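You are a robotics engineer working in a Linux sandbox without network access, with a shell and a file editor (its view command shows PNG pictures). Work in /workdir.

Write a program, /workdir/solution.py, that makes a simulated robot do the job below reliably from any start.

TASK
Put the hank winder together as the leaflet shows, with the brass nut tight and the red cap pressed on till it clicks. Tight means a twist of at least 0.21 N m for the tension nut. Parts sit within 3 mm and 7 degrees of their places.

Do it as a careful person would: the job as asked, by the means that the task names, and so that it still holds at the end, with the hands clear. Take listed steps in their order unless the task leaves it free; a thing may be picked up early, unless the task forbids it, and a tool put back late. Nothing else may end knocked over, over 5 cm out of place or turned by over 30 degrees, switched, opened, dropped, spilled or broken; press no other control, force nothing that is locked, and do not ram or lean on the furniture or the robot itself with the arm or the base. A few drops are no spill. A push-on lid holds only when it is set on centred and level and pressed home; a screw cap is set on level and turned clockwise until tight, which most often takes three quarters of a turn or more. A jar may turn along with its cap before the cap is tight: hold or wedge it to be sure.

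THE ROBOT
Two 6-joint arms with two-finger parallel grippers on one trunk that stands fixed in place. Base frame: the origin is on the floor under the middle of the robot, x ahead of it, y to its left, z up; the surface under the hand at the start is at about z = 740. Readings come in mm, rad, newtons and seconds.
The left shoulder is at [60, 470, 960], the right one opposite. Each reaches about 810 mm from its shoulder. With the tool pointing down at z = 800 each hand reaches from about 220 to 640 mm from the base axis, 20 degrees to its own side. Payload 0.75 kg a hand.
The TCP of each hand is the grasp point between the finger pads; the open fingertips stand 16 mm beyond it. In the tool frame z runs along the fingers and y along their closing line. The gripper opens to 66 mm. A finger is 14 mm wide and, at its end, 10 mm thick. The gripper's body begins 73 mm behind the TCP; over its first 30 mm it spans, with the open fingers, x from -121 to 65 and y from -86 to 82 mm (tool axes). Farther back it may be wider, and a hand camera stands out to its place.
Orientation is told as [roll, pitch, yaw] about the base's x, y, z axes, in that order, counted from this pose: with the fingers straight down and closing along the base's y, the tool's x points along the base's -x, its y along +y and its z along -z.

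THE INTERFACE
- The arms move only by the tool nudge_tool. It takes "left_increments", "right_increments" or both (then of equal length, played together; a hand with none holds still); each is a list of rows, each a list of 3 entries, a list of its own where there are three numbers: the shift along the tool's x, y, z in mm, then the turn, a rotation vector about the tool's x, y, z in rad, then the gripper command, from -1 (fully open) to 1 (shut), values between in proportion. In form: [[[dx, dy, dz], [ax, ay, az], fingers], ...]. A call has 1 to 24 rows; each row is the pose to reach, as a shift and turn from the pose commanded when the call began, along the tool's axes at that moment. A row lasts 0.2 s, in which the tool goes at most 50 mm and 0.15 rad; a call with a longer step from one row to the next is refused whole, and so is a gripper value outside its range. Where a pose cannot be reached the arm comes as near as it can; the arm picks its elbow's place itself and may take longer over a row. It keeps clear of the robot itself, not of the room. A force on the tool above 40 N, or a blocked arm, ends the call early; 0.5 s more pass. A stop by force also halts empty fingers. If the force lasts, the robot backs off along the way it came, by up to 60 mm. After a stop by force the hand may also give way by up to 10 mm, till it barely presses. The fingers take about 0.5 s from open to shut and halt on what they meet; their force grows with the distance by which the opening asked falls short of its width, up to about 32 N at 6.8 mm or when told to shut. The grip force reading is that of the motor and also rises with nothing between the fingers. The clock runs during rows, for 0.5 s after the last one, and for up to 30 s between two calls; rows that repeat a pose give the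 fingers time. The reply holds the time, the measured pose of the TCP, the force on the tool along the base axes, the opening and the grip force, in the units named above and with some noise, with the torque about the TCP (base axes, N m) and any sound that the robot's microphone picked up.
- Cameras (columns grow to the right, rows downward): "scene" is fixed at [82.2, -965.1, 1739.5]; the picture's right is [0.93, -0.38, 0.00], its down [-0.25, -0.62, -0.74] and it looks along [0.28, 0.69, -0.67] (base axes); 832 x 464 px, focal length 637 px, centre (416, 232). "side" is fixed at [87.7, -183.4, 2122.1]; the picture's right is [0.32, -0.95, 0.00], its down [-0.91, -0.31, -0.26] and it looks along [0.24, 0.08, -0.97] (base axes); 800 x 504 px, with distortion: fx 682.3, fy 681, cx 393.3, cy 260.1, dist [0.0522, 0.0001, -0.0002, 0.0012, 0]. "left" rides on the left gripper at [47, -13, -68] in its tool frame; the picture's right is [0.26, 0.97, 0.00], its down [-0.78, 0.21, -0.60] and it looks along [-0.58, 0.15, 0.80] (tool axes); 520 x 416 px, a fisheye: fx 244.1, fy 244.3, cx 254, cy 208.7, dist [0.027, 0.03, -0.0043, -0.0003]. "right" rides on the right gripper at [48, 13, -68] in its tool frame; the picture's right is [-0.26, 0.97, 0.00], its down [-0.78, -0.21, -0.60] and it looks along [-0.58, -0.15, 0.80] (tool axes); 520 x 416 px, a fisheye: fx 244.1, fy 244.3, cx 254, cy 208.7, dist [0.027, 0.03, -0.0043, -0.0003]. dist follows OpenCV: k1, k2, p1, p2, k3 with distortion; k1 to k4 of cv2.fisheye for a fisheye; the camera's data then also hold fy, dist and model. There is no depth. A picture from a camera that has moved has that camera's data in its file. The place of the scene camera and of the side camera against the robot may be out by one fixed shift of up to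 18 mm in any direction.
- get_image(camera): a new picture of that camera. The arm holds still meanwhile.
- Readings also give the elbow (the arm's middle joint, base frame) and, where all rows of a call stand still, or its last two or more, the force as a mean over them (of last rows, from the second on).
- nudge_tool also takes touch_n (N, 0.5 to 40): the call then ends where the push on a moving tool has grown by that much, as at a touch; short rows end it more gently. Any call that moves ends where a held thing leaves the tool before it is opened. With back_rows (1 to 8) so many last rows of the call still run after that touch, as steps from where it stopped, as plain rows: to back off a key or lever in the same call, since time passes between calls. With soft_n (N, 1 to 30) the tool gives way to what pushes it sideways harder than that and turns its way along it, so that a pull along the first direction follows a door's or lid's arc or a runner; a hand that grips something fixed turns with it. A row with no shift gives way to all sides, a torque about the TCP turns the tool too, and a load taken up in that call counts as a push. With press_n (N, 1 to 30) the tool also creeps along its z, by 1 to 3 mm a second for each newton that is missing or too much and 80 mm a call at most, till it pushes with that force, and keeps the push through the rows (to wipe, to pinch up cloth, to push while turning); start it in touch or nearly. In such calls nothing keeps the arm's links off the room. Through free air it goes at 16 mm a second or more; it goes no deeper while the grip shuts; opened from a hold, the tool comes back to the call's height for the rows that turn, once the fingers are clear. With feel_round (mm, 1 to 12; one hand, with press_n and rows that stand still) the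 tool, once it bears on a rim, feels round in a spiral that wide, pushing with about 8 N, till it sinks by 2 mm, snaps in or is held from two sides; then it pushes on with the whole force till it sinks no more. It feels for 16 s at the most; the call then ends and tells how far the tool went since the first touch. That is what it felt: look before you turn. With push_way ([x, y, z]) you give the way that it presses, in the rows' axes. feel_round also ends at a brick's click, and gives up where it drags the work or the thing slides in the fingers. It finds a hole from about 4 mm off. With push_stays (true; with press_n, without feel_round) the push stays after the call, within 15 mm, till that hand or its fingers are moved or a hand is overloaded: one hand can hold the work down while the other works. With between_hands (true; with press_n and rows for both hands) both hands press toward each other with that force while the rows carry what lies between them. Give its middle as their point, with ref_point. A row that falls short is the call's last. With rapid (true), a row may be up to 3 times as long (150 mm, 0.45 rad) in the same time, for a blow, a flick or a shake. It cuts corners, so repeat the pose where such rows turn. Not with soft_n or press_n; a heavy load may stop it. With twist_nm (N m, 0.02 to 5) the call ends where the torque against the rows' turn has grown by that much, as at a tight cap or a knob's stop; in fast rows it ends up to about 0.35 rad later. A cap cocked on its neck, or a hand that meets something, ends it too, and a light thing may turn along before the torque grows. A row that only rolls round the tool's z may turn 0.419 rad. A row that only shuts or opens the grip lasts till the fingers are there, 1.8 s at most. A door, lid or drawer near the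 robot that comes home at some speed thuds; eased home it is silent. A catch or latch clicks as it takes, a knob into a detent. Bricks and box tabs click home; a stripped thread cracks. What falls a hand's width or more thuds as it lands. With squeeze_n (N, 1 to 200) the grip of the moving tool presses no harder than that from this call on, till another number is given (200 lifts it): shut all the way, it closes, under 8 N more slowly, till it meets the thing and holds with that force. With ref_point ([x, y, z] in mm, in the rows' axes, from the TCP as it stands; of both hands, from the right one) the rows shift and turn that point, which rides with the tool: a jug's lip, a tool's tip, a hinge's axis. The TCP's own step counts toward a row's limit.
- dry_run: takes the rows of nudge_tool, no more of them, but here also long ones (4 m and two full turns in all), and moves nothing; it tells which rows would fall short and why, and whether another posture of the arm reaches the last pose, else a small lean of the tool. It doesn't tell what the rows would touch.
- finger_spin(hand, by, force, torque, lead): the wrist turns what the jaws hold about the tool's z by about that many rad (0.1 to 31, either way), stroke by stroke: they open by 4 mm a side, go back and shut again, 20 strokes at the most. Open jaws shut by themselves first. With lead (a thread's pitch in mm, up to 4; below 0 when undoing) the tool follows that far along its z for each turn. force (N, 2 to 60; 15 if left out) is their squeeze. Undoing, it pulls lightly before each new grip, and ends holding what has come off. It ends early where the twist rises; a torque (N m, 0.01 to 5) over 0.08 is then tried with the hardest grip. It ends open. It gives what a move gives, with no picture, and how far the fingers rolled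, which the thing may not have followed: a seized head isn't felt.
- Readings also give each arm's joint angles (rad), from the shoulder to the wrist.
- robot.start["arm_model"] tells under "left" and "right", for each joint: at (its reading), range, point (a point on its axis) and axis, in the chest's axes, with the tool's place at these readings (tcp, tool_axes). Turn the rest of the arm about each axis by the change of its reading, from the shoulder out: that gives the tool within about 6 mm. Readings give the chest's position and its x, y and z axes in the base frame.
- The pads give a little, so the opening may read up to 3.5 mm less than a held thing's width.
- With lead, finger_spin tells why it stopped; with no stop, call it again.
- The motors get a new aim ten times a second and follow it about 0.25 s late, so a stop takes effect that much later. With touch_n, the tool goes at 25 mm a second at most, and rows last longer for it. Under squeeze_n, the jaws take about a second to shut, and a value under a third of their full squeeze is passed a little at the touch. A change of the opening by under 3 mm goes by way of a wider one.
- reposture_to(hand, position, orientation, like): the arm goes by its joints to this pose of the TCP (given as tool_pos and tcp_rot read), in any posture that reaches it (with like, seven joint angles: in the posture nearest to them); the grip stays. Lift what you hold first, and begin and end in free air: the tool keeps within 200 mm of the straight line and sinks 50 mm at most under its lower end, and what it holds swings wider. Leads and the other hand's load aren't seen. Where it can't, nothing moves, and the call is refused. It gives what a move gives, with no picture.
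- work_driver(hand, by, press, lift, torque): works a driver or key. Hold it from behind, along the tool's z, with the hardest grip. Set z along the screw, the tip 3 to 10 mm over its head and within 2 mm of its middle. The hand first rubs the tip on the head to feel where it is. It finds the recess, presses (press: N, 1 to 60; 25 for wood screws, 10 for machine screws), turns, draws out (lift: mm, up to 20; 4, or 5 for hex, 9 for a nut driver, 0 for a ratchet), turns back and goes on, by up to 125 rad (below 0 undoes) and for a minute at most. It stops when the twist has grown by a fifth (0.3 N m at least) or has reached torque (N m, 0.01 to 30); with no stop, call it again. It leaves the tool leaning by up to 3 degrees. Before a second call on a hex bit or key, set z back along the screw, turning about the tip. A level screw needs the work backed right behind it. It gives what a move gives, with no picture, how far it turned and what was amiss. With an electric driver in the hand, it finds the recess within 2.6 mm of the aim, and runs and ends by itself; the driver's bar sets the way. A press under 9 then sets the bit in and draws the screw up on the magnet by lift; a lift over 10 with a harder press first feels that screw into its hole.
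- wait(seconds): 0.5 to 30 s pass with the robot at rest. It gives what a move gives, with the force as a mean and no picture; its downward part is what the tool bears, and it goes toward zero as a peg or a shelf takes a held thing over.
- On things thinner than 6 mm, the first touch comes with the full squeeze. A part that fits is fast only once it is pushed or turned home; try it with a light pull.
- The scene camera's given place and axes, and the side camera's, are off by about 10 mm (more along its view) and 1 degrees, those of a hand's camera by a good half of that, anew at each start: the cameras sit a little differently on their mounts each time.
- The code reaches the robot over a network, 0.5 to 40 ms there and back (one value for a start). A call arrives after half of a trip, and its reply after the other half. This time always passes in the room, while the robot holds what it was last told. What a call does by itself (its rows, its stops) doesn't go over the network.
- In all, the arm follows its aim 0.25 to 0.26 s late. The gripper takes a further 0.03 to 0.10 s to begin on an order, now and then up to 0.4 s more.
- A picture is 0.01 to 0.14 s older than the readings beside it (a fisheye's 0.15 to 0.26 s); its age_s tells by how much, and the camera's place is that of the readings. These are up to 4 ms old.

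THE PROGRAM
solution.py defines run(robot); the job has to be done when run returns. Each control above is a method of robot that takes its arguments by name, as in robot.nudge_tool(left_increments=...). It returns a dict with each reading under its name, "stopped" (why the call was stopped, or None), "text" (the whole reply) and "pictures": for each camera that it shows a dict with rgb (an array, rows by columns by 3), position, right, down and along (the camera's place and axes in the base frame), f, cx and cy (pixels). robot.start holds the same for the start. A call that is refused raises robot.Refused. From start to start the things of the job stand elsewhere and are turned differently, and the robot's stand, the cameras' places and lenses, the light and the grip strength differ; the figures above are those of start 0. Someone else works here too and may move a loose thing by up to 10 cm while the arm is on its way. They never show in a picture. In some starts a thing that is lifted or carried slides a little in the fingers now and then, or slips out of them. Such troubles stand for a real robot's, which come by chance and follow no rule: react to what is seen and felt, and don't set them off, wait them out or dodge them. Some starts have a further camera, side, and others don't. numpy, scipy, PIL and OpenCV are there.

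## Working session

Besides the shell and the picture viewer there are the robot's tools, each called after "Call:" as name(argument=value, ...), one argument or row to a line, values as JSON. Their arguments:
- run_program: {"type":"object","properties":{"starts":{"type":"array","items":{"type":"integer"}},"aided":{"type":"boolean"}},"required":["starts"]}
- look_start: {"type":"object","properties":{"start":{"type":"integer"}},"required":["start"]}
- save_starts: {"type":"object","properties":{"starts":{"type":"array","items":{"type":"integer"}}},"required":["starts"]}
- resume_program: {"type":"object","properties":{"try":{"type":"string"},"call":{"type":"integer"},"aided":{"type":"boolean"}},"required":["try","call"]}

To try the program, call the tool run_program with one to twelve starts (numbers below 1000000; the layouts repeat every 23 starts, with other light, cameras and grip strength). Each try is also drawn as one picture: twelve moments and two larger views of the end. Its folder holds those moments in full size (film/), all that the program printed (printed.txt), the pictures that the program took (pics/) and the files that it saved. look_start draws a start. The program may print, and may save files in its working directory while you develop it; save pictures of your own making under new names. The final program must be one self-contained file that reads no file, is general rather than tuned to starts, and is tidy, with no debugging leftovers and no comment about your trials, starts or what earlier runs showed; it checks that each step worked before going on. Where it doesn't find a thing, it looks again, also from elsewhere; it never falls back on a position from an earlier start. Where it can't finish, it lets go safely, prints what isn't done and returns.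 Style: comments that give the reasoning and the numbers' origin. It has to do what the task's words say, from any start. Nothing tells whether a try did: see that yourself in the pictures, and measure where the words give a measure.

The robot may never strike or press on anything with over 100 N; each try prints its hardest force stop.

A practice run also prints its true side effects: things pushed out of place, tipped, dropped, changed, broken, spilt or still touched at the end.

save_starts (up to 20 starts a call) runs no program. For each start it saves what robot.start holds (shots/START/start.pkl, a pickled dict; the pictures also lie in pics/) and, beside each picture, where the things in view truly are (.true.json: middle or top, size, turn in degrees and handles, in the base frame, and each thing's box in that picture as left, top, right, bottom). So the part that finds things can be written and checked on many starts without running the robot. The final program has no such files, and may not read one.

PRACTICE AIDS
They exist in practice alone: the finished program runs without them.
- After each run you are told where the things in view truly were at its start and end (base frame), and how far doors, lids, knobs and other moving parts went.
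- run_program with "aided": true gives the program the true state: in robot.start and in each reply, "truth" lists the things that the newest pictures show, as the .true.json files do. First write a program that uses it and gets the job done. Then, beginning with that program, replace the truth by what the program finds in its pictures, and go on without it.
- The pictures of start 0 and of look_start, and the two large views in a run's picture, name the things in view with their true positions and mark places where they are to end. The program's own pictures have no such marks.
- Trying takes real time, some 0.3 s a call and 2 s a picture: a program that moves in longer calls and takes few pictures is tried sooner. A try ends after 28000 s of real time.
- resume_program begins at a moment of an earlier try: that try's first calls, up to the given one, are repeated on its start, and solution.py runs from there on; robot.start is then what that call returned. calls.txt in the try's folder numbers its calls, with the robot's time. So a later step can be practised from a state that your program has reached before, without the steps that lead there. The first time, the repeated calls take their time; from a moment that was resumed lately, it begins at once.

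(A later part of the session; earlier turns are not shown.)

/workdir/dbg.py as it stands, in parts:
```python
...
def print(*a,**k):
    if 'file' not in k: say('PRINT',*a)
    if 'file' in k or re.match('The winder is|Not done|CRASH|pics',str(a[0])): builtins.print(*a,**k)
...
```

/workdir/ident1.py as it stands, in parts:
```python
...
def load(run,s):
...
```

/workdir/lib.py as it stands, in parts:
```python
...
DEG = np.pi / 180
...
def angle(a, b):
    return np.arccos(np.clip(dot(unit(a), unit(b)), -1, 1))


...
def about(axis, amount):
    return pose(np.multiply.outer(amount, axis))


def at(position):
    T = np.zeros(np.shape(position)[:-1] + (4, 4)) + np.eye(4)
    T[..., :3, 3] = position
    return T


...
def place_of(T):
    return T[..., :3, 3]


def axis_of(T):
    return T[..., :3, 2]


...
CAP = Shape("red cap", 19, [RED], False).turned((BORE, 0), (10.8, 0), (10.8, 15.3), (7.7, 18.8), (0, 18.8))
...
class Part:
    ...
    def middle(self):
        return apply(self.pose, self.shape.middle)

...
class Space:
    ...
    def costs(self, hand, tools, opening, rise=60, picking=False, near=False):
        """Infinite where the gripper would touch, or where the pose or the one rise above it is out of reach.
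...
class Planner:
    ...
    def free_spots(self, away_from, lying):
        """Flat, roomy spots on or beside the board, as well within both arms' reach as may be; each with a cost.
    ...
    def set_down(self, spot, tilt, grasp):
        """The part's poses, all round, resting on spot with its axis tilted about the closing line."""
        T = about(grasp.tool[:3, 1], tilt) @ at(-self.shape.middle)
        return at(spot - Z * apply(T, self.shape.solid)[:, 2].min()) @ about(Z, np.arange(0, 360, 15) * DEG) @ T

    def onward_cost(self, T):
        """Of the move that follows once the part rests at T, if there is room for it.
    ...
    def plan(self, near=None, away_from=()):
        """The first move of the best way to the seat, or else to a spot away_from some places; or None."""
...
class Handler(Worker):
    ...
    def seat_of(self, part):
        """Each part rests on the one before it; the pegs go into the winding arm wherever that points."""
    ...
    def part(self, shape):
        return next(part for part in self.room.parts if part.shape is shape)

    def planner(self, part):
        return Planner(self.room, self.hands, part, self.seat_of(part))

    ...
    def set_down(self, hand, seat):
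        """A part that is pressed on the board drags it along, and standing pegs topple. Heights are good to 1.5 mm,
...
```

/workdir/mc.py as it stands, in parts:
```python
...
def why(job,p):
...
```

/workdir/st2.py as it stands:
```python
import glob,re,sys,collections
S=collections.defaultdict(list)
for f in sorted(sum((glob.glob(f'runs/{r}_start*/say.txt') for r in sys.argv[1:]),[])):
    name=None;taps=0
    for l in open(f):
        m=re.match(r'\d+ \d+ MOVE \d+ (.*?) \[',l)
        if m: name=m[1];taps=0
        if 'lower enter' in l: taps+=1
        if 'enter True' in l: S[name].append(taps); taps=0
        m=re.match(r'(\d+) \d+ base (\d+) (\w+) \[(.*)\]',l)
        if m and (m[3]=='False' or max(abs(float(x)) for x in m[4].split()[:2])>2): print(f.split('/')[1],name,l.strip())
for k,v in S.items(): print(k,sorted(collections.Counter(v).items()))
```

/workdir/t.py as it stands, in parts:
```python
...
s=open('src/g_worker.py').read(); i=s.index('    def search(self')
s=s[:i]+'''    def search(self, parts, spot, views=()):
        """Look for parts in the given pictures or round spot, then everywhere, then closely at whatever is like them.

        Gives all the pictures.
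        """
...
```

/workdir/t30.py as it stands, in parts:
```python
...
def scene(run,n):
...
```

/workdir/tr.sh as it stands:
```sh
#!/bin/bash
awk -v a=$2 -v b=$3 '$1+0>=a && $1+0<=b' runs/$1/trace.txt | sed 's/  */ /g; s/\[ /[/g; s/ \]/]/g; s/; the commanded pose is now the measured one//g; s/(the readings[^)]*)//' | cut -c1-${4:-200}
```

View /workdir/v/m.png

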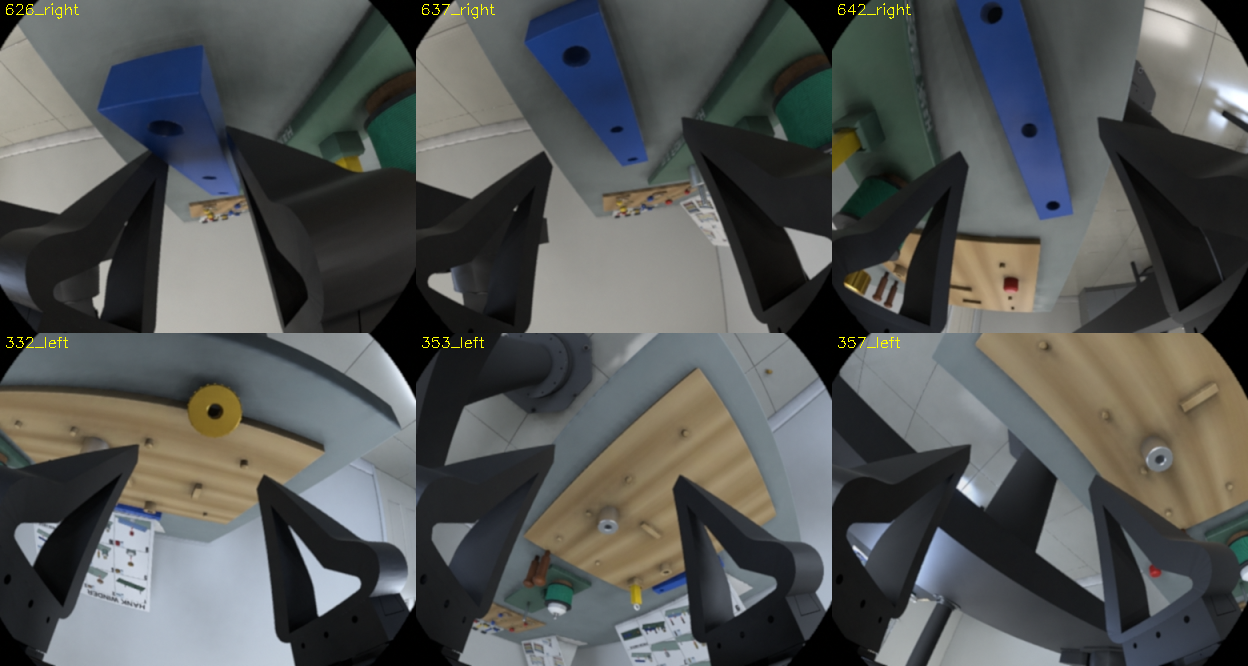

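```bash
cd /workdir && cat runs/029_start1025/pics/642_right.json | head -c 600; echo; python - <<'E'
import glob,re
for r,p in (('029_start1025',642),('029_start1033',332)):
    pics=sorted(int(f.split('/')[-1][:3]) for f in glob.glob(f'runs/{r}/pics/*.json') if not f.split('/')[-1].startswith('000'))
    calls=[l.split() for l in open(f'runs/{r}/calls.txt')]
    im=[c for c in calls if c[3]=='get_image']
    k=pics.index(p); n=int(im[k][0]); print(r,len(pics),len(im))
    print(' | '.join(f'{c[0]} {c[1]} {c[3][:3]}' for c in calls[n-1:n+20]))
E
cat dbg.py; for p in "025_start67 160 168" "025_start79 328 336" "026_start108 297 305" "026_start120 518 526" "027_start124 284 292" "027_start134 312 321"; do echo == $p; ./tr.sh $p 170; done
```

```text
{"position": [344.4, -262.1, 862.0], "right": [-0.9992, -0.0153, 0.0371], "down": [0.0112, 0.7809, 0.6246], "along": [-0.0385, 0.6245, -0.7801], "f": 244.1, "cx": 254.0, "cy": 208.7, "fy": 244.3, "dist": [0.027, 0.03, -0.0043, -0.0003], "model": "fisheye", "age_s": 0.193}
029_start1025 130 130
589 967.2 get | 590 969.5 nud | 591 971.1 nud | 592 972.6 nud | 593 973.5 nud | 594 974.5 nud | 595 975.4 nud | 596 976.5 nud | 597 978.7 nud | 598 981.2 nud | 599 982.8 nud | 600 988.1 nud | 601 990.5 nud | 602 991.5 wai | 603 991.5 get | 604 994.9 nud | 605 995.9 wai | 606 995.9 get | 607 1001.4 nud | 608 1002.7 nud | 609 1003.7 wai
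029_start1033 111 111
290 524.0 get | 291 527.1 nud | 292 529.4 nud | 293 532.4 nud | 294 533.3 nud | 295 534.3 nud | 296 535.2 nud | 297 536.5 nud | 298 540.7 nud | 299 544.2 nud | 300 546.2 nud | 301 551.5 nud | 302 555.3 nud | 303 559.4 nud | 304 560.4 wai | 305 560.5 get | 306 564.8 nud | 307 568.8 nud | 308 569.8 wai | 309 569.8 get | 310 575.2 nud
import pickle,time,traceback,builtins
np.set_printoptions(precision=1,suppress=True,linewidth=170)
LIMIT=2600; import resource
LOG=[]; CALLS=[]; EXTRA={'calls':CALLS}; NOW={'t':0,'n':0}; JOB=[]
_say=open('say.txt','w'); _tr=open('trace.txt','w')
def say(*a): builtins.print('%d %.0f'%(NOW['n'],NOW['t']),*a,file=_say,flush=True)
def print(*a,**k):
    if 'file' not in k: say('PRINT',*a)
    if 'file' in k or re.match('The winder is|Not done|CRASH|pics',str(a[0])): builtins.print(*a,**k)
_look=Hand.look
def look(self):
    v=_look(self); d={k:getattr(v,k) for k in('q','width','focal','centre','dist','read_mount','white')}; d.update(png=cv2.imencode('.jpg',v.raw,[cv2.IMWRITE_JPEG_QUALITY,99,cv2.IMWRITE_JPEG_SAMPLING_FACTOR,cv2.IMWRITE_JPEG_SAMPLING_FACTOR_444])[1],side=self.side,tag=EXTRA.get('tag',''),truth=self.reading.get('truth'),time=self.reading['time'],state=self.calibration.state.copy(),load=self.load and (self.load.part.shape.name,self.load.tool,self.load.pose),call=NOW['n'],parts=[(p.pose,p.fitted) for p in JOB[0].room.parts]); v.n=len(LOG); v.log=d; LOG.append(d); return v
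Hand.look=look
def save(job): r=job.room; EXTRA['room']=(r.leaflet,r.near_edge,r.left_edge); pickle.dump((LOG,job.calibration.state,EXTRA),open('log.pkl','wb'))
def deg(a): return np.round(np.degrees(a),1)
def desc(T,shape): return '%s %s tilt %.0f'%(shape.name,apply(T,shape.middle).round(1),np.degrees(angle(axis_of(T),Z))) if T is not None else shape.name+' NONE'
class Spy:
    def __init__(s,r): s.r=r; s.start=r.start; s.Refused=r.Refused
    def __getattr__(s,name):
        def call(**k):
            o=getattr(s.r,name)(**k); NOW['n']+=1
            if name=='get_image':
                if 'heard' in o.get('text',''): say('! image heard')
                return o
            if o['time']>LIMIT: raise SystemError('time limit')
            NOW['t']=o['time']; side=k.get('hand') or ('left' if 'left_increments' in k else 'right')
            rows=k.get(side+'_increments',[]); extra=[l for l in o['text'].split('\n') if not re.match(r'(left_|right_|time|chest|\w+ joints allow|stops so far)',l)]
            print(NOW['n'],'%.1f'%o['time'],side[0],len(rows),{a:b for a,b in k.items() if 'incr' not in a} or '',np.array(o[side+'_tool_pos']),'F',np.array(o[side+'_ft_force']),'w',o[side+'_width'],'q',np.array2string(np.array(o[side+'_joint angles'])[[0,1,3,4,5,6]],precision=2),' '.join(extra)[:300],file=_tr,flush=True)
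            if o['stopped'] or 'heard' in o['text'] or 'out of reach' in o['text']: say('!',side[0],re.sub(r'stopped in row|\(\w+ hand\)|\(the readings.*?\)|; the commanded.*?one','',' '.join(extra))[:120])
            return o
        return call
def wrap(cls,name,after=None,before=None):
    f=getattr(cls,name)
    def g(self,*a,**k):
        b=before(self,*a,**k) if before else None; n=NOW['n']; r=f(self,*a,**k)
        if after: after(self,r,b,NOW['n']-n,*a,**k)
        return r
    setattr(cls,name,g)
F=lambda h:np.array(h.reading[h.side+'_ft_force'])
wrap(Worker,'__init__',lambda s,*a:JOB.append(s))
wrap(Worker,'survey',lambda s,*a:say('survey',len(LOG),'leaflet',s.room.leaflet is not None and place_of(s.room.leaflet),'missing',[p.shape.name for p in s.room.parts if p.pose is None]))
wrap(Worker,'search',lambda s,r,b,n,parts,*a:n and say('search',len(LOG),[desc(p.pose,p.shape) for p in parts]))
wrap(Worker,'find_plates',lambda s,*a:say('plates',s.calibration.state[30:]))
wrap(Worker,'look_at_base',lambda s,r,b,*a:(BASE not in r.edges or norm(s.calibration.state[33:35]-b[33:35])>1) and say('base',r.n,BASE in r.edges,(s.calibration.state-b)[33:]*(1,1,57.3)),lambda s,*a:s.calibration.state.copy())
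wrap(Handler,'take',lambda s,r,b,n,p,m:say('took w',m.hand.width),lambda s,p,m:say('MOVE',len(LOG)-1,desc(p.pose,p.shape),m.hand.side[0],'lean %.0f z %.0f'%(np.degrees(np.arctan2(-m.grasp.tool[0,2]-m.grasp.tool[1,2],-m.grasp.tool[2,2])),apply(m.grasp.tool,BITE)[2]),'cost %.1f'%m.cost,'final' if m.seat.final else 'relay tilt %.0f'%np.degrees(angle(axis_of(m.seat.pose),Z))))
wrap(Handler,'drag',lambda s,r,*a:say('DRAG',r))
wrap(Handler,'straddle',lambda s,r,b,n,p,m:say(' miss',m.hand.miss(m.tool,BITE)))
def _m(s,r,b,n,l,v):
    v.log['seen']=r; v.log['by']=_caller()
    if r is None: return say(' inhand',v.n,'NONE')
    d=r@inv(l.pose); e=place_of(v.tool@r-s.seat_of(l.part).pose); say(' inhand',v.n,apply(d,BITE)-BITE,'tilt',deg(turn_of(d)[1]),'err %s'%e if norm(e)<15 else '')
wrap(Handler,'measure',_m)
import inspect as _i
def _caller(): return _i.currentframe().f_back.f_back.f_back.f_code.co_name
wrap(Hand,'lower',lambda h,r,b,n,g,p,step,*a:_caller()!='straddle' and say('  lower',_caller(),step,'from',b,'to',h.miss(g,p),'F %.0f'%F(h)[2]),lambda h,g,p,*a:h.miss(g,p))
wrap(Assembler,'seen_seated',lambda s,r,b,n,p,v:say('SEEN' if r else 'NOT SEEN',p.shape.name,v[0].n,'+%d'%n if n else ''))
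wrap(Assembler,'enter',lambda s,r,b,n,h,*a:say(' enter',r is not None,'calls',n,'fr',h.friction))
wrap(Assembler,'seated',lambda s,r,b,n,p,T:_caller()=='insert' and say(' held',len(LOG)-1,place_of(T-s.seat_of(p).pose),'' if r else 'DOUBT'))
wrap(Assembler,'search_winder',lambda s,r,b,n,p:say('on winder',len(LOG),desc(p.pose,p.shape)))
wrap(Assembler,'press_with_fingertips',lambda s,*a:say('FINGERTIPS',s.cap_holds))
TW=[]
wrap(Assembler,'twist',lambda s,r,*a:TW.append(round(r*100)))
wrap(Assembler,'screw_down',lambda s,*a:(say('screw',s.nut_tight,TW),TW.clear()))
wrap(Assembler,'tighten',lambda s,r,b,n,h:TW.append('=%.2f w %.1f %.1f'%(r,b,h.width)),lambda s,h:(TW.append('T'),h.width)[1])
wrap(Assembler,'press',lambda s,r,b,n,h,t,p:say(' press',n,s.cap_holds,h.miss(t,p)))
wrap(Assembler,'straighten',lambda s,*a:say('STRAIGHTENED'))
wrap(Handler,'follow_arm',lambda s,r,*a:say(' arm' if r else ' ARM UNSEEN',deg(turn_of(inv(s.seat_of(s.part(ARM)).pose)@s.part(ARM).pose)[2]),place_of(inv(s.seat_of(s.part(ARM)).pose)@s.part(ARM).pose)))
_run=run
def run(robot):
    try: _run(Spy(robot))
    except Exception: say(traceback.format_exc()); print('CRASH')
    finally:
        save(JOB[0]); print('pics',len(LOG),'cpu %.0f'%time.process_time(),'mem',resource.getrusage(0).ru_maxrss//1024,'fitted',sum(p.fitted for p in JOB[0].room.parts))
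== 025_start67 160 168
160 333.9 r 2 [414.7 -8.6 785.2] F [-4.2 -4.2 4.5] w 66.0 q [0.92 0.96 0.94 -0.01 1.15 0.03] 
161 334.9 r 2 [414.7 -8.7 782.3] F [-4.9 -5.7 5.] w 66.0 q [0.92 0.97 0.94 -0.01 1.14 0.03] 
162 335.8 r 2 [414.1 -9.5 779.3] F [-10. -11.8 4.2] w 66.0 q [0.92 0.97 0.94 -0.01 1.14 0.03] 
163 336.9 r 3 {'squeeze_n': 200} [414.7 -8.8 779.3] F [4.9 7.5 5.4] w 55.1 q [0.92 0.97 0.94 -0.01 1.14 0.03] 
164 339.5 r 8 [413. -10.4 804.2] F [-3.3 -4. -10.] w 54.7 q [0.92 0.94 0.93 -0.01 1.2 0.03] 
165 341.7 r 16 [415.3 -12.1 887.2] F [-17.5 -23.2 -3.2] w 0.0 q [0.92 0.83 0.84 -0.01 1.37 0.03] stopped in row 9 (right hand): the held thing left the tool
166 343.6 r 3 [414.9 -11.7 887.] F [-6.6 -9.9 0.8] w 66.1 q [0.92 0.84 0.84 -0.01 1.37 0.03] 
167 347.4 r 16 [399.3 -117.7 1046.9] F [-0.3 1.6 -9.7] w 66.1 q [0.81 0.48 0.92 -0.01 1.73 0.82] 
168 348.4 r 0 {'seconds': 0.5} [399.3 -117.8 1047.3] F [0.6 2.7 -7.6] w 66.1 q [0.81 0.48 0.92 -0.01 1.73 0.82] 
== 025_start79 328 336
328 550.9 r 6 [363.1 4.2 778.6] F [4.1 5. 4.6] w 45.8 q [1.01 0.99 0.91 -0.01 1.26 0.01] 
329 551.9 r 2 [365.6 5. 777.2] F [2. 3.2 4.7] w 45.8 q [1. 0.99 0.91 -0.02 1.25 0.01] 
330 552.9 r 2 [364.9 4.2 776.3] F [-2. -3.7 2.7] w 45.8 q [1. 0.99 0.92 -0.02 1.25 0.01] 
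331 553.8 r 2 [364.4 4.3 770.7] F [5.7 8.1 3.5] w 45.8 q [1. 1. 0.92 -0.02 1.24 0.] 
332 554.9 r 3 {'squeeze_n': 200} [364.3 3.4 770.5] F [1.7 1.5 4.2] w 30.9 q [1. 1. 0.92 -0.02 1.24 0.] 
333 557.0 r 8 [362.8 1.1 797.] F [-1.1 -1.1 -8.8] w 30.9 q [1. 0.96 0.91 -0.02 1.31 0.] 
334 559.4 r 19 [365. -11.2 880.3] F [-15.1 -22.7 -2.7] w 0.0 q [0.99 0.81 0.92 -0.02 1.44 0.02] stopped in row 10 (right hand): the held thing left the tool
335 560.9 r 3 [364.9 -10.8 880.3] F [-8.5 -13.3 -1.4] w 65.9 q [0.99 0.81 0.91 -0.01 1.44 0.02] 
336 564.4 r 15 [401.6 -124.7 1048.9] F [0.8 0. -8.9] w 65.9 q [0.8 0.5 0.9 -0.02 1.77 0.75] 
== 026_start108 297 305
297 527.0 r 6 [405.3 -46.8 777.5] F [1.3 2.2 4.9] w 46.0 q [0.9 0.9 1.08 -0.04 1.16 0.08] 
298 528.0 r 2 [405. -46.5 776.2] F [1.7 3.2 6.3] w 46.0 q [0.9 0.91 1.08 -0.04 1.15 0.08] 
299 528.9 r 2 [404.6 -47.3 772.8] F [-3.5 -4.1 3.7] w 46.0 q [0.9 0.91 1.09 -0.04 1.15 0.08] 
300 529.9 r 2 [404.4 -47.8 771.3] F [-0.4 0.4 5.] w 46.0 q [0.9 0.92 1.09 -0.04 1.15 0.08] 
301 530.8 r 2 [404.9 -47.6 768.6] F [2.8 3.5 4.5] w 46.0 q [0.9 0.92 1.09 -0.04 1.15 0.08] 
302 531.9 r 3 {'squeeze_n': 200} [404.9 -47.6 768.5] F [-12.4 -16.7 4.2] w 30.1 q [0.9 0.92 1.08 -0.04 1.15 0.08] 
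303 534.2 r 8 [405.3 -46.5 799.2] F [1.7 2.3 1.1] w 0.0 q [0.9 0.87 1.07 -0.04 1.2 0.08] stopped in row 8 (right hand): the held thing left the tool
304 535.3 r 3 [405.3 -46.4 799.2] F [-6.9 -9. -0.4] w 65.7 q [0.9 0.87 1.07 -0.04 1.2 0.08] 
305 539.3 r 17 [400.9 -121.6 1052.1] F [0.5 1.5 -8.4] w 65.7 q [0.81 0.48 0.92 -0.04 1.74 0.76] 
== 026_start120 518 526
518 859.4 r 6 [455.2 34.1 781.] F [-13.8 -18.1 5.1] w 41.7 q [0.92 1.04 0.83 -0.06 0.94 -0.58] 
519 860.3 r 2 [456.2 32.6 779.5] F [3.2 5. 4.6] w 41.7 q [0.92 1.04 0.83 -0.07 0.93 -0.58] 
520 861.3 r 2 [455.3 31.9 774.8] F [-6.8 -6. 4.5] w 41.7 q [0.92 1.05 0.83 -0.07 0.93 -0.58] 
521 862.2 r 2 [455.9 32.4 772.6] F [-2.3 -1.5 5.6] w 41.7 q [0.92 1.06 0.83 -0.07 0.93 -0.58] 
522 863.4 r 3 {'squeeze_n': 200} [455.7 32.2 771.6] F [-8. -9.8 4.7] w 29.8 q [0.92 1.06 0.83 -0.07 0.93 -0.58] 
523 865.5 r 8 [454.9 30. 795.4] F [5.6 8.9 -8.6] w 29.8 q [0.92 1.02 0.82 -0.06 0.99 -0.58] 
524 868.3 r 24 [455.4 -16.7 878.8] F [-16.1 -20.1 -2.2] w 0.0 q [0.87 0.76 1.03 -0.04 1.05 -0.65] stopped in row 11 (right hand): the held thing left the tool
525 869.8 r 3 [455.8 -16.5 878.5] F [-14.9 -16.8 -0.2] w 65.9 q [0.87 0.76 1.03 -0.04 1.05 -0.65] 
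526 875.2 r 24 [401.2 -110.1 1033.5] F [-1.7 -1. -9.3] w 65.9 q [0.83 0.5 0.94 -0.05 1.69 0.79] 
== 027_start124 284 292
284 498.0 l 9 [294.5 190.2 772.1] F [-3.5 9. 7.2] w 45.9 q [1.18 0.44 2.27 -1.29 0.61 2.38] 
285 498.9 l 2 [294. 190. 769.4] F [-3.9 9.4 7.1] w 45.9 q [1.18 0.45 2.27 -1.3 0.61 2.4] 
286 499.9 l 2 [293.7 188. 767.9] F [-4.9 8.6 7.] w 45.9 q [1.18 0.45 2.27 -1.31 0.6 2.41] 
287 500.8 l 2 [293.4 188.2 766.] F [-4.9 7.1 7.6] w 45.9 q [1.18 0.46 2.26 -1.31 0.6 2.42] 
288 501.9 l 3 {'squeeze_n': 200} [293.5 187.9 765.7] F [-4.7 10.4 6.4] w 29.8 q [1.18 0.46 2.26 -1.31 0.6 2.42] 
289 505.6 l 16 [294.5 185.6 797.3] F [4.9 -9.1 -11.3] w 29.8 q [1.18 0.36 2.27 -1.19 0.62 2.27] 
290 508.8 l 24 [298.7 188.1 875.] F [0.5 -3.9 3.5] w 0.0 q [1.18 0.14 2.24 -0.96 0.77 1.97] stopped in row 13 (left hand): the held thing left the tool
291 510.3 l 3 [298.6 187.8 874.9] F [-0.5 2.5 1.8] w 66.0 q [1.18 0.14 2.24 -0.96 0.76 1.97] 
292 515.6 l 24 [281. 413.6 962.9] F [0.3 -0.7 -9.3] w 66.0 q [0.59 -0.42 2.37 -0.42 1.2 0.91] 
== 027_start134 312 321
313 542.1 r 5 [297.2 -127.9 784.4] F [-0.8 2.5 5.9] w 45.8 q [0.96 0.53 1.8 0.01 0.84 -0.01] 
314 543.9 r 6 [296.9 -127.7 770.7] F [2.7 2.6 6.6] w 45.8 q [0.96 0.56 1.8 0.01 0.8 -0.] 
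315 544.9 r 2 [297.1 -127.4 767.] F [2.4 3.6 5.] w 45.8 q [0.96 0.56 1.8 0.01 0.79 -0.] 
316 545.8 r 2 [296.5 -127.5 765.3] F [0.6 0.6 4.3] w 45.8 q [0.96 0.57 1.81 0.01 0.79 -0.01] 
317 546.8 r 2 [296.1 -127.6 762.9] F [3.6 3.4 4.2] w 45.8 q [0.96 0.57 1.81 0.01 0.78 -0.01] 
318 547.9 r 3 {'squeeze_n': 200} [296.1 -127.4 762.6] F [4.5 6.1 7.7] w 29.9 q [0.96 0.57 1.81 0.01 0.78 -0.01] 
319 550.1 r 8 [295.2 -128.3 792.8] F [-1.3 -2.3 -8.9] w 0.0 q [0.96 0.5 1.8 0.01 0.86 -0.01] 
320 551.6 r 3 [295.6 -127.7 793.8] F [-1.7 -3. -8.4] w 66.1 q [0.96 0.5 1.8 0.01 0.86 -0.01] 
321 557.0 r 24 [397.6 -122.6 1048.6] F [-13.1 -12.6 -7.3] w 66.1 q [0.79 0.49 0.91 0.02 1.76 0.83] 
```

```bash
cd /workdir && cat mc.py; grep -n "def scene" -A22 st.py st2.py off.py | head -60; ls -d runs/0[12]*_start{14,37,60,83,106,129,152} 2>/dev/null; sed -n 140,292p src/e_room.py
```

```text
from t30 import *
def make(seed):
    r=np.random.default_rng(seed); cal=Calibration(); hs={s:FakeHand(s,cal) for s in SHOULDER}
    bx=460+r.choice([0,0,0,0,-50,50]); by=-265+r.choice([0,0,0,-100,100,50,-50])
    cal.state[30:]=bx+10+r.normal()*8,by+360+r.normal()*5,r.normal()*.015,bx,by,0
    job=Assembler.__new__(Assembler); job.calibration=cal; job.room=room=Room(cal)
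    room.leaflet=pose(r.uniform(-13,13)*DEG*Z,(bx+r.uniform(210,300),by+r.uniform(40,290),TABLE)); room.near_edge=bx-177; room.left_edge=by+572
    job.hands=[hs['right'],hs['left']]; job.right,job.left=job.hands
    for h in job.hands: h.q=np.array([0,-.47,2.1,0,1.5,0])
    room.map_fixtures()
    for k in (6,4,1,0,2,3,5,7,8,9):
        p=room.parts[k]; s=p.shape
        if s is GUIDE: p.pose=room.board@pose(90*DEG*Z,(90,-125,749)); continue
        H=room.heights(); W=H.widened(1)
        while True:
            xy=place_of(room.board)[:2]+(r.uniform(-190,200),r.uniform(-222,205))
            lying=r.random()<{BUSH:.5,PEG:.5,CAP:.3,NUT:.1,SPOOL:.1}.get(s,0)
            T=about(Z,r.uniform(0,6.3))@about(Y,lying*(84 if s is PEG else 90)*DEG)@at(-s.middle)
            level=749 if np.all(abs(apply(inv(room.board),np.r_[xy,0])[:2])<BOARD.half-3) else 740
            T=at(np.r_[xy,level-apply(T,s.solid)[:,2].min()])@T; P=apply(T,s.solid)
            if W.gap(T[None],s.solid)[0]>-.3 and room.on_table(np.r_[xy,0][None])[0] and (apply(inv(room.leaflet),P)[:,0]<-25).all() and min(norm(xy-S[:2]) for S in SHOULDER.values())<690: break
        p.pose=T
    return job
def why(job,p):
    pl=job.planner(p); sp=pl.space; shape=p.shape; T=p.pose; o=''
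    if shape.round: T=frame(Z+1e-3*X,axis_of(T),place_of(T))
    poses=np.concatenate([side@spins(shape) for side in([T,flipped(shape,T)] if shape.reversible else [T])])
    if shape is ARM: poses=np.concatenate([poses @ at(shape.middle) @ about(X, skew * DEG) @ at(-shape.middle) for skew in (0,7, -7, 14, -14, 21, -21)])
    for h in job.hands:
        n=np.zeros(5,int)
        for row in pl.grasps:
            t=(poses@np.array([g.tool for g in row])[:,None]).reshape(-1,4,4); g=row[0]
            t=t[axis_of(t)[:,2]<-np.cos(63*DEG)]
            t=t[room_to_limits(h.joints_for(t))>0]; n[0]+=len(t)
            t=t[room_to_limits(h.joints_for(at(60*Z)@t))>0]; n[1]+=len(t)
            t=t[sp.tight.gap(t,gripper_fingers(g.opening))>1]; n[2]+=len(t)
            t=t[sp.tight.gap(at(25*way_out(t))@t,gripper_fingers(g.opening))>1]; n[3]+=len(t)
            t=t[sp.body.gap(t,BODY)>2]; n[4]+=len(t)
        o+=' %s%s'%(h.side[0],n.tolist())
    return o+' picks %d'%len(pl.picks(p.pose,pl.grasps))
def play(job,verbose=False):
    out=[];bad=[]
    for p in job.room.parts:
        o=p.shape.name[-5:]+':'; done=False
        for k in range(6):
            m=job.planner(p).plan(); q=p
            if m is None and p.shape is ARM:
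                t=time.time(); d=job.planner(p).pull()
                if d: o+='PULL%s%s(%.1f,%.0fs) '%(d.hand.side[0],place_of(d.seat.pose-p.pose).round(),d.cost,time.time()-t); p.pose=d.seat.pose; continue
            if m is None:
                T=p.pose
                try: q,spot=job.in_the_way(p)
                except Trouble: p.pose=T; break
                m=job.planner(q).plan(None,spot); o+='[%s]'%q.shape.name[-5:]
                if m is None: break
            o+='%s%.0f(%.1f)'%(m.hand.side[0],np.degrees(m.grasp.lean),m.cost); q.pose=m.seat.pose
            if m.seat.final: done=True; break
            tl=np.degrees(angle(axis_of(q.pose),Z)); o+='>%d,%d/%.0f '%(*q.middle[:2],tl)
            if tl<30: q.pose=at(np.r_[q.middle[:2],apply(q.pose,q.shape.solid)[:,2].min()])@(about(Z,np.arctan2(q.pose[1,0],q.pose[0,0])))
        if not done:
            c=p.middle; bad.append('%d %s board%s leaf %.0f reach %.0f/%.0f tilt %.0f yaw %.0f'%(job.room.parts.index(p),o,apply(inv(job.room.board),c).round().astype(int).tolist(),apply(inv(job.room.leaflet),c)[0],*[norm((c-SHOULDER[s])[:2]) for s in('right','left')],np.degrees(angle(axis_of(p.pose),Z)),np.degrees(np.arctan2(*(p.pose[1::-1,0] if p.shape is ARM else p.pose[1::-1,2]))))+why(job,p))
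        p.pose=job.seat_of(p).pose; p.fitted=True; job.nut_tight=job.room.parts[3].fitted; out.append(o)
    if verbose: print(' | '.join(out))
    return bad,sum(o.count('>') for o in out)
if __name__=='__main__':
    n=0;f=0;R=[]
    for seed in eval(sys.argv[1]):
        t=time.time(); bad,relays=play(make(seed),len(sys.argv)>2); n+=1; f+=bool(bad); R.append(relays)
        if bad: print(seed,*bad,sep='\n   ' if len(bad)>1 else ' ',flush=True)
    print(f,'of',n,'relays',np.mean(R),'cpu',time.process_time())
runs/016_start14
runs/019_start37
runs/023_start60
runs/025_start83
runs/027_start129
    points[:, 2] = np.minimum((points[:, 0] + 10) * 265 / 134, 275)
    return apply(foot, points)


class Part:
    def __init__(self, shape):
        self.shape = shape
        self.pose = None  # unknown until it is found
        self.last_seen = None
        self.views = []  # the pictures that show it where it lies now
        self.fitted = False  # in its place on the winder
        self.failed = []  # the tool poses at which taking it has not worked

    @property
    def middle(self):
        return apply(self.pose, self.shape.middle)

    def lose(self, spot):
        """It has to be found anew, first round spot."""
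        self.pose, self.fitted, self.last_seen = None, False, spot


def telling_views(views, spot, count=3):
    """The nearest pictures that show spot well and from clearly different directions."""
    around = spot + 12 * np.vstack([np.eye(3), -np.eye(3)])
    shown = {view: view.clear(view.project(around)).mean() for view in views}
    chosen = []
    for view in sorted(views, key=lambda view: norm(view.eye - spot) / (shown[view] + 0.01) ** 2):
        if shown[view] > 0.6 and all(angle(view.eye - spot, other.eye - spot) > 15 * DEG for other in chosen):
            chosen.append(view)
    return chosen[:count]


class Room:
    def __init__(self, calibration):
        self.calibration = calibration
        self.parts = [Part(shape) for shape in (WASHER, SPOOL, CONE, NUT, GUIDE, BUSH, ARM, CAP, PEG, PEG)]
        self.leaflet = self.near_edge = self.left_edge = None
        self.fixtures, self.mapped_base = Heights(), np.eye(4)

    @property
    def board(self):
        return BOARD.pose(self.calibration.state)

    @property
    def base(self):
        return BASE.pose(self.calibration.state)

    def map_fixtures(self):
        """Everything but the parts. Until the leaflet is found, a long one is assumed close behind the board."""
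        for part in self.parts:
            if part.fitted:  # it has gone along with the base
                part.pose = self.base @ inv(self.mapped_base) @ part.pose
        self.mapped_base = self.base
        on_board = np.vstack([slab(0, 0, BOARD_TOP, *BOARD.half), board_fittings()])
        on_base = np.vstack([slab(0, 0, BASE_TOP, *BASE.half), post(*FEED_SPINDLE, 4), post(*ARM_SPINDLE, 4),
                             slab(*SOCKET, 16, 13), slab(0, -400, 800, 250, 170)])  # the last is the other kit
        feet = [self.leaflet] if self.leaflet is not None else [
            at((self.board[0, 3] + 170, y, TABLE)) for y in (-400, 0, 400)]
        self.fixtures = Heights().plus(apply(self.board, on_board), apply(self.base, on_base), DECK,
                                       *map(leaflet_points, feet))

    def heights(self, without=None):
        return self.fixtures.plus(*(apply(part.pose, part.shape.solid) for part in self.parts
                                    if part.pose is not None and part is not without))

    def loose(self, besides=None):
        return [part for part in self.parts if part.pose is not None and not part.fitted and part is not besides]

    def gone(self, part, view):
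        """Whether a picture has a clear line of sight to where the part was, and does not show it there."""
        shape = part.shape
        points, normals = apply(part.pose, shape.faces[:, :3]), rotate(part.pose, shape.faces[:, 3:6])
        sight = unit(view.eye - points)
        steps = points + sight * np.arange(12, 130, 4)[:, None, None]
        open_view = (self.heights(without=part).widened(4).under(steps) < steps[..., 2]).all(0)
        facing = np.maximum(dot(sight, normals), 0) * shape.shows_paint(sight, normals)
        weight = facing * open_view * view.shows(points) * (norm(view.eye - points) < 260)
        paint = shape.likeness(view.colour(view.project(points)), shape.faces[:, 6], view.shaded)
        return weight.sum() > 0.5 * facing.sum() and weight @ paint < 0.15 * weight.sum()

    def on_table(self, points):
        """Which points lie over the open table, at least 6 mm inside its edges and in front of the leaflet."""
        inside = (points[:, 0] > self.near_edge + 6) & (points[:, 1] < self.left_edge - 6)
        if self.leaflet is None:
            return inside
        behind, beside, _ = apply(inv(self.leaflet), points).T
        return inside & ((behind < -6) | (abs(beside) > 225 + np.maximum(behind, 0)))

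    def fit(self, shape, views, guesses):
        """Fit a loose part. If it seems to stand flat on table, board or base, it is tried exactly so as well:
        pictures from above tell its height and tilt less well than that does."""
        fit = Fit(shape, views, guesses)
        if shape is ARM:
            fit = Fit(shape, views, slid(shape, fit.pose))
        T = fit.pose if axis_of(fit.pose)[2] > 0 else flipped(shape, fit.pose)
        x, y, bottom = place_of(T)
        level = max([TABLE] + [top for plate, top in ((BOARD, BOARD_TOP), (BASE, BASE_TOP)) if np.all(
            abs(apply(inv(plate.pose(self.calibration.state)), place_of(T))[:2]) < plate.half)])
        if angle(axis_of(T), Z) < 25 * DEG and abs(bottom - level) < 14:
            T = frame(T[:3, 0], Z, (x, y, level))
            T = T if axis_of(fit.pose)[2] > 0 else flipped(shape, T)
            flat = Fit(shape, views, T[None], (5, 3, 2, 1.2), (20, 20, 0.2, 0.003, 0.003, 0.6))
            if flat.score > 0.85 * fit.score:
                return flat
        return fit

    def candidates(self, parts, views):
        """Fits of these parts' shapes at the spots where their colours show from all sides, each with its pictures."""
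        xs, ys = np.arange(self.near_edge - 40, 780, 3), np.arange(self.base[1, 3] - 230, self.left_edge + 60, 3)
        spots = grid(xs, ys, [TABLE])
        spots[:, 2] = self.fixtures.widened(6, cv2.erode).under(spots)
        free = (spots[:, 2] < 760) & (self.heights().under(spots) <= self.fixtures.under(spots))
        shapes, heights = list(dict.fromkeys(part.shape for part in parts)), np.array([9, 18, 28, 42])
        tests = [paleness if shape.paints[0] is PALE else shape.paints[0] for shape in shapes]
        levels = np.array([votes(views, spots + height * Z, tests, self.on_table) for height in heights])
        # When only a few parts are left to find, fainter spots are tried as well.
        spare, faint = (2, 0.3) if len(parts) > 3 else (5, 0.08)
        for k, shape in enumerate(shapes):
            maps = levels[heights < shape.height + 8, k].reshape(-1, len(xs), len(ys))
            if tests[k] is paleness:  # what is pale over more than 40 mm is no part
                maps = [cv2.morphologyEx(level, cv2.MORPH_TOPHAT, disc(15)) for level in maps]
            blurred = [cv2.GaussianBlur(level * free.reshape(level.shape), (0, 0), min(shape.radius, 16) / 6)
                       for level in maps]
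            strength, extent = np.max(blurred, 0).ravel(), max(shape.radius, shape.height / 2)
            lookalikes = sum(part.shape.paints[0] is shape.paints[0] for part in parts)
            for tried in range(lookalikes + spare):
                if strength.max() < (0.08 if tried < lookalikes else faint):
                    break
                spot = spots[strength.argmax()].copy()
                core = (norm(spots - spot) < 1.7 * extent) & (strength > 0.7 * strength.max())
                spot[:2] = spots[core, :2].mean(0)
                strength[norm(spots[:, :2] - spot[:2]) < 1.1 * extent + 8] = 0
                chosen = telling_views(views, spot + 12 * Z)
                if len(chosen) > 1:
                    yield self.fit(shape, chosen, resting_poses(shape, spot)), shape, chosen

    def find(self, parts, views, least=SURE):
        """Find those of the parts that are missing. Gives the spots that look only a little like one, best first.

        The best fits choose first, and no two parts share a spot.
        """
        parts, hints = [part for part in parts if part.pose is None], []
        for fit, shape, chosen in sorted(self.candidates(parts, views) if parts else [], key=lambda one: -one[0].score):
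            middle = apply(fit.pose, shape.middle)
            wanted = [part for part in parts if part.shape is shape and part.pose is None]
            if wanted and all(norm(part.middle - middle) > 16 for part in self.parts if part.pose is not None):
                if fit.good and fit.score > least:
                    wanted[0].pose, wanted[0].views = fit.pose, chosen
                else:
                    hints.append(middle)
        # The parts that are found no longer draw the search away from their neighbours.
        return hints if all(part.pose is None for part in parts) else self.find(parts, views, least)
```

```bash
cd /workdir && cat t30.py | head -40; cat > t54.py <<'E'
from mc import *
run=sys.argv[1]
L=pickle.load(open(f'runs/{run}/log.pkl','rb'))[0]; n=next(n for n,d in enumerate(L) if all(T is not None for T,_ in d['parts'])); del L
job,V=scene(run,n); del V
for p in job.room.parts[:7]:
    p.pose=job.seat_of(p).pose; p.fitted=True; job.nut_tight=job.room.parts[3].fitted
cap=job.part(CAP); T0=cap.pose; r=np.random.default_rng(0); S0=job.calibration.state.copy(); e0=job.room.near_edge
print(cap.middle,e0,[p.middle.round() for p in job.room.parts[8:]])
for k in range(int(sys.argv[2])):
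    job.calibration.state=S0.copy()
    for o in (0,15):
        job.calibration.state[o:o+6]=r.normal(size=6)*np.array([.5,.5,.5,2,1,2])*DEG; job.calibration.state[o+6:o+9]=r.normal(size=3)*(3.5,3.5,1)
    job.room.near_edge=e0+r.integers(-2,3)*4
    cap.pose=at(np.r_[r.normal(size=2)*1.5,0])@T0
    t=time.time(); pl=job.planner(cap); m=pl.plan()
    print(k,job.room.near_edge,why(job,cap),m and '%s%.0f(%.1f)>%s/%.0f'%(m.hand.side[0],np.degrees(m.grasp.lean),m.cost,place_of(m.seat.pose).round(),np.degrees(angle(axis_of(m.seat.pose),Z))),'%.1fs'%(time.time()-t),[(s[:2].round().tolist(),round(c,1)) for s,c in pl.free_spots((),True)] if m is None else '',flush=True)
E
python t54.py 027_start129 20
```

```text
from off import *
import sys,time
def scene(run,n):
    V,cal,hs=load(run); EX=pickle.load(open(f'runs/{run}/log.pkl','rb'))[2]
    cal.state=V[n].state
    job=Assembler.__new__(Assembler); job.calibration=cal; job.room=room=Room(cal); room.leaflet,room.near_edge,room.left_edge=EX['room']
    job.hands=[hs['right'],hs['left']]; job.right,job.left=job.hands
    for h in job.hands: h.q=np.array([0,-.47,2.1,0,1.5,0])
    room.map_fixtures()
    for p,(T,f) in zip(room.parts,V[n].parts): p.pose,p.fitted=T,f
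    job.nut_tight=room.parts[3].fitted
    return job,V
def show(m,shape):
    if m is None: return 'None'
    return '%s cost %.1f lean %.0f hold %s tool %s z %s'%(m.hand.side,m.cost,np.degrees(m.grasp.lean),apply(m.grasp.tool,BITE).round(),place_of(m.tool).round(),axis_of(m.tool).round(2))+(' -> %s tilt %.0f'%(place_of(m.seat.pose).round(),np.degrees(angle(axis_of(m.seat.pose),Z))) if m.seat else '')
if __name__=='__main__':
    job,V=scene(sys.argv[1],int(sys.argv[2])); p=job.room.parts[int(sys.argv[3])]
    print(p.pose, 'leaflet',job.room.leaflet, 'board',job.room.board)
    pl=job.planner(p); t=time.time(); picks=pl.picks(p.pose,pl.grasps); print(len(picks),'picks')
    for m in picks[:12]: print(' ',show(m,p.shape))
    print(show(pl.plan(),p.shape),time.time()-t)
    print(pl.free_spots(()))
[289.16 143.26 749.7 ] 279.74809134446633 [array([623., 214., 774.]), array([371., 233., 783.])]
0 271.74809134446633  r[426, 415, 229, 229, 106] l[2299, 2296, 1462, 1462, 844] picks 88 l-150(12.9)>[342.  41. 763.]/105 2.0s 
1 275.74809134446633  r[451, 443, 243, 243, 117] l[2278, 2273, 1448, 1448, 854] picks 88 l-150(12.9)>[342.  41. 763.]/105 1.9s 
2 283.74809134446633  r[492, 489, 269, 269, 124] l[2291, 2282, 1456, 1456, 846] picks 89 l-150(13.0)>[342.  41. 763.]/105 2.0s 
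3 271.74809134446633  r[494, 491, 270, 270, 126] l[2265, 2250, 1432, 1432, 832] picks 89 l-150(12.9)>[342.  41. 763.]/105 2.0s 
4 287.74809134446633  r[397, 385, 209, 209, 100] l[2261, 2251, 1440, 1440, 833] picks 86 l-150(12.9)>[351.  39. 763.]/105 1.9s 
5 287.74809134446633  r[481, 475, 260, 260, 125] l[2277, 2271, 1448, 1448, 836] picks 89 l-150(12.9)>[350.  41. 763.]/105 2.0s 
6 287.74809134446633  r[467, 454, 249, 249, 114] l[2288, 2283, 1454, 1454, 836] picks 89 l-150(12.9)>[350.  41. 763.]/105 1.9s 
7 279.74809134446633  r[457, 449, 248, 248, 111] l[2290, 2284, 1460, 1460, 851] picks 89 l-150(12.9)>[342.  41. 763.]/105 2.1s 
8 287.74809134446633  r[463, 451, 247, 247, 116] l[2263, 2246, 1432, 1432, 836] picks 89 l-150(12.9)>[350.  41. 763.]/105 1.9s 
9 271.74809134446633  r[455, 447, 242, 242, 111] l[2284, 2275, 1448, 1448, 838] picks 89 l-150(12.9)>[342.  41. 763.]/105 2.1s 
10 275.74809134446633  r[386, 377, 206, 206, 89] l[2287, 2278, 1448, 1448, 845] picks 86 l-150(12.9)>[342.  41. 763.]/105 2.0s 
11 283.74809134446633  r[449, 446, 246, 246, 116] l[2282, 2274, 1450, 1450, 851] picks 89 l-150(13.0)>[342.  41. 763.]/105 1.9s 
12 271.74809134446633  r[405, 391, 217, 217, 103] l[2305, 2298, 1458, 1458, 846] picks 87 l-150(12.9)>[342.  41. 763.]/105 2.0s 
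13 271.74809134446633  r[451, 445, 247, 247, 115] l[2273, 2260, 1445, 1445, 843] picks 89 l-150(12.9)>[342.  41. 763.]/105 2.0s 
14 283.74809134446633  r[354, 341, 188, 188, 89] l[2288, 2285, 1457, 1457, 851] picks 83 l-150(13.0)>[342.  41. 763.]/105 1.8s 
15 283.74809134446633  r[490, 490, 269, 269, 129] l[2273, 2259, 1439, 1439, 832] picks 89 l-150(13.0)>[342.  41. 763.]/105 1.9s 
16 283.74809134446633  r[457, 448, 247, 247, 114] l[2281, 2278, 1455, 1455, 843] picks 89 l-150(13.0)>[342.  41. 763.]/105 1.9s 
17 283.74809134446633  r[443, 437, 240, 240, 108] l[2283, 2272, 1454, 1454, 852] picks 89 l-150(13.0)>[342.  41. 763.]/105 1.9s 
18 271.74809134446633  r[464, 459, 252, 252, 108] l[2267, 2252, 1442, 1442, 847] picks 89 l-150(12.9)>[342.  41. 763.]/105 2.0s 
19 271.74809134446633  r[419, 407, 228, 228, 104] l[2287, 2278, 1453, 1453, 842] picks 89 l-150(12.9)>[342.  41. 763.]/105 2.0s 
```

```bash
cd /workdir && cat > t55.py <<'E'
from mc import *
run=sys.argv[1]
L=pickle.load(open(f'runs/{run}/log.pkl','rb'))[0]; n=next(n for n,d in enumerate(L) if all(T is not None for T,_ in d['parts'])); del L
job,V=scene(run,n); del V
for p in job.room.parts[:7]:
    p.pose=job.seat_of(p).pose; p.fitted=True; job.nut_tight=job.room.parts[3].fitted
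cap=job.part(CAP); pl=job.planner(cap)
print([(s.round().tolist(),round(c,1)) for s,c in pl.free_spots((),True)])
picks=pl.picks(cap.pose,pl.grasps)
print([(m.hand.side[0],round(np.degrees(m.grasp.lean)),round(m.cost,1)) for m in picks[:40]])
for spot in [s for s,c in pl.free_spots((),True)]+[np.array(s,float) for s in ((400,90,749),(420,60,749),(440,120,749),(400,150,749),(480,60,749),(470,150,749),(420,200,749),(350,-60,740),(360,-20,740),(370,-100,740))]:
    res=[]
    for move in picks:
        for tilt in (90,-90,105,-105):
            tool=move.grasp.tool
            if axis_of(about(tool[:3, 1], tilt * DEG) @ tool)[2] < -0.49:
                poses = pl.set_down(spot, tilt * DEG, move.grasp); rests=pl.set_down(spot, round(tilt / 90) * 90 * DEG, move.grasp)
                c=pl.space.costs(move.hand, poses @ tool, move.grasp.opening)
                if c.min()<np.inf:
                    o=np.array([pl.onward_cost(T) if x<np.inf else np.inf for T,x in zip(rests,c)])
                    k=(c+o).argmin(); res.append((round(move.cost+c[k]+o[k],1),move.hand.side[0],round(np.degrees(move.grasp.lean)),tilt,round(c[k],1),round(o[k],1)))
    print(spot.round(),len(res),sorted(res)[:3])
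E
python t55.py 027_start129
```

```text
[([359.0, -29.0, 740.0], np.float64(0.0)), ([359.0, -77.0, 740.0], np.float64(0.0)), ([351.0, 43.0, 749.0], np.float64(0.5)), ([359.0, -125.0, 740.0], np.float64(0.0))]
[('l', -180, np.float64(0.0)), ('l', -175, np.float64(0.0)), ('l', 175, np.float64(0.0)), ('l', -170, np.float64(0.1)), ('l', 170, np.float64(0.1)), ('l', -165, np.float64(0.1)), ('l', 165, np.float64(0.2)), ('l', -160, np.float64(0.2)), ('l', -180, np.float64(0.3)), ('l', -175, np.float64(0.3)), ('l', 175, np.float64(0.3)), ('l', -170, np.float64(0.4)), ('l', -155, np.float64(0.4)), ('r', 155, np.float64(0.4)), ('l', 160, np.float64(0.4)), ('l', 170, np.float64(0.4)), ('l', -165, np.float64(0.4)), ('l', -160, np.float64(0.5)), ('l', 165, np.float64(0.5)), ('l', -150, np.float64(0.5)), ('r', 150, np.float64(0.5)), ('l', 155, np.float64(0.6)), ('r', -155, np.float64(0.6)), ('l', -155, np.float64(0.7)), ('r', 155, np.float64(0.7)), ('l', 160, np.float64(0.7)), ('r', -150, np.float64(0.7)), ('l', -145, np.float64(0.7)), ('l', 150, np.float64(0.8)), ('r', 145, np.float64(0.8)), ('l', -150, np.float64(0.8)), ('r', 150, np.float64(0.8)), ('l', 155, np.float64(0.9)), ('r', -155, np.float64(0.9)), ('r', -145, np.float64(0.9)), ('r', 160, np.float64(1.0)), ('l', 145, np.float64(1.0)), ('l', -180, np.float64(1.0)), ('l', -175, np.float64(1.0)), ('r', -150, np.float64(1.0))]
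[359. -29. 740.] 44 [(np.float64(7.8), 'l', -145, 105, np.float64(0.8), np.float64(6.2)), (np.float64(8.0), 'l', 140, -105, np.float64(0.5), np.float64(6.3)), (np.float64(8.1), 'l', -145, 105, np.float64(0.8), np.float64(6.2))]
[359. -77. 740.] 44 [(np.float64(9.0), 'r', 140, -105, np.float64(0.3), np.float64(7.6)), (np.float64(9.5), 'l', 140, -105, np.float64(0.7), np.float64(7.6)), (np.float64(9.6), 'l', -140, 105, np.float64(0.6), np.float64(7.6))]
[351.  43. 749.] 67 [(np.float64(6.9), 'l', -150, 105, np.float64(0.3), np.float64(6.0)), (np.float64(7.0), 'l', -145, 105, np.float64(0.3), np.float64(6.0)), (np.float64(7.2), 'l', -150, 105, np.float64(0.3), np.float64(6.0))]
[ 359. -125.  740.] 44 [(np.float64(8.7), 'r', -145, 105, np.float64(0.3), np.float64(7.5)), (np.float64(8.7), 'r', 135, -105, np.float64(0.7), np.float64(6.0)), (np.float64(8.7), 'r', 140, -105, np.float64(0.1), np.float64(7.5))]
[400.  90. 749.] 69 [(np.float64(6.9), 'l', -150, 105, np.float64(0.3), np.float64(6.0)), (np.float64(7.0), 'l', -145, 105, np.float64(0.3), np.float64(6.0)), (np.float64(7.1), 'r', -150, 105, np.float64(0.4), np.float64(6.0))]
[420.  60. 749.] 58 [(np.float64(7.1), 'l', -150, 105, np.float64(0.4), np.float64(6.2)), (np.float64(7.2), 'l', -145, 105, np.float64(0.3), np.float64(6.1)), (np.float64(7.4), 'l', -155, 105, np.float64(0.9), np.float64(6.1))]
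[440. 120. 749.] 52 [(np.float64(7.0), 'l', -145, 105, np.float64(0.3), np.float64(6.0)), (np.float64(7.1), 'r', -145, 105, np.float64(0.2), np.float64(6.0)), (np.float64(7.2), 'l', -155, 105, np.float64(0.9), np.float64(6.0))]
[400. 150. 749.] 55 [(np.float64(7.0), 'l', -150, 105, np.float64(0.4), np.float64(6.0)), (np.float64(7.0), 'l', -145, 105, np.float64(0.3), np.float64(6.0)), (np.float64(7.2), 'l', -155, 105, np.float64(0.9), np.float64(6.0))]
[480.  60. 749.] 24 [(np.float64(10.1), 'l', -145, 105, np.float64(0.3), np.float64(9.0)), (np.float64(10.3), 'l', 145, -105, np.float64(0.3), np.float64(9.0)), (np.float64(10.4), 'l', -145, 105, np.float64(0.3), np.float64(9.0))]
[470. 150. 749.] 22 [(np.float64(7.2), 'l', -145, 105, np.float64(0.3), np.float64(6.1)), (np.float64(7.4), 'l', -155, 105, np.float64(0.9), np.float64(6.1)), (np.float64(7.4), 'l', 140, -105, np.float64(0.1), np.float64(6.0))]
[420. 200. 749.] 21 [(np.float64(10.2), 'l', -145, 105, np.float64(0.5), np.float64(9.0)), (np.float64(10.3), 'l', 140, -105, np.float64(0.1), np.float64(9.0)), (np.float64(10.4), 'l', -145, 105, np.float64(0.3), np.float64(9.0))]
[350. -60. 740.] 44 [(np.float64(7.7), 'l', 140, -105, np.float64(0.4), np.float64(6.1)), (np.float64(7.8), 'r', -145, 105, np.float64(0.6), np.float64(6.2)), (np.float64(7.8), 'r', 140, -105, np.float64(0.5), np.float64(6.2))]
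[360. -20. 740.] 44 [(np.float64(7.7), 'l', 140, -105, np.float64(0.2), np.float64(6.2)), (np.float64(7.8), 'l', -145, 105, np.float64(0.8), np.float64(6.2)), (np.float64(8.0), 'l', -140, 105, np.float64(0.2), np.float64(6.2))]
[ 370. -100.  740.] 44 [(np.float64(10.0), 'l', -145, 105, np.float64(0.3), np.float64(9.0)), (np.float64(10.2), 'r', -145, 105, np.float64(0.3), np.float64(9.0)), (np.float64(10.2), 'r', 140, -105, np.float64(0.1), np.float64(9.0))]
```

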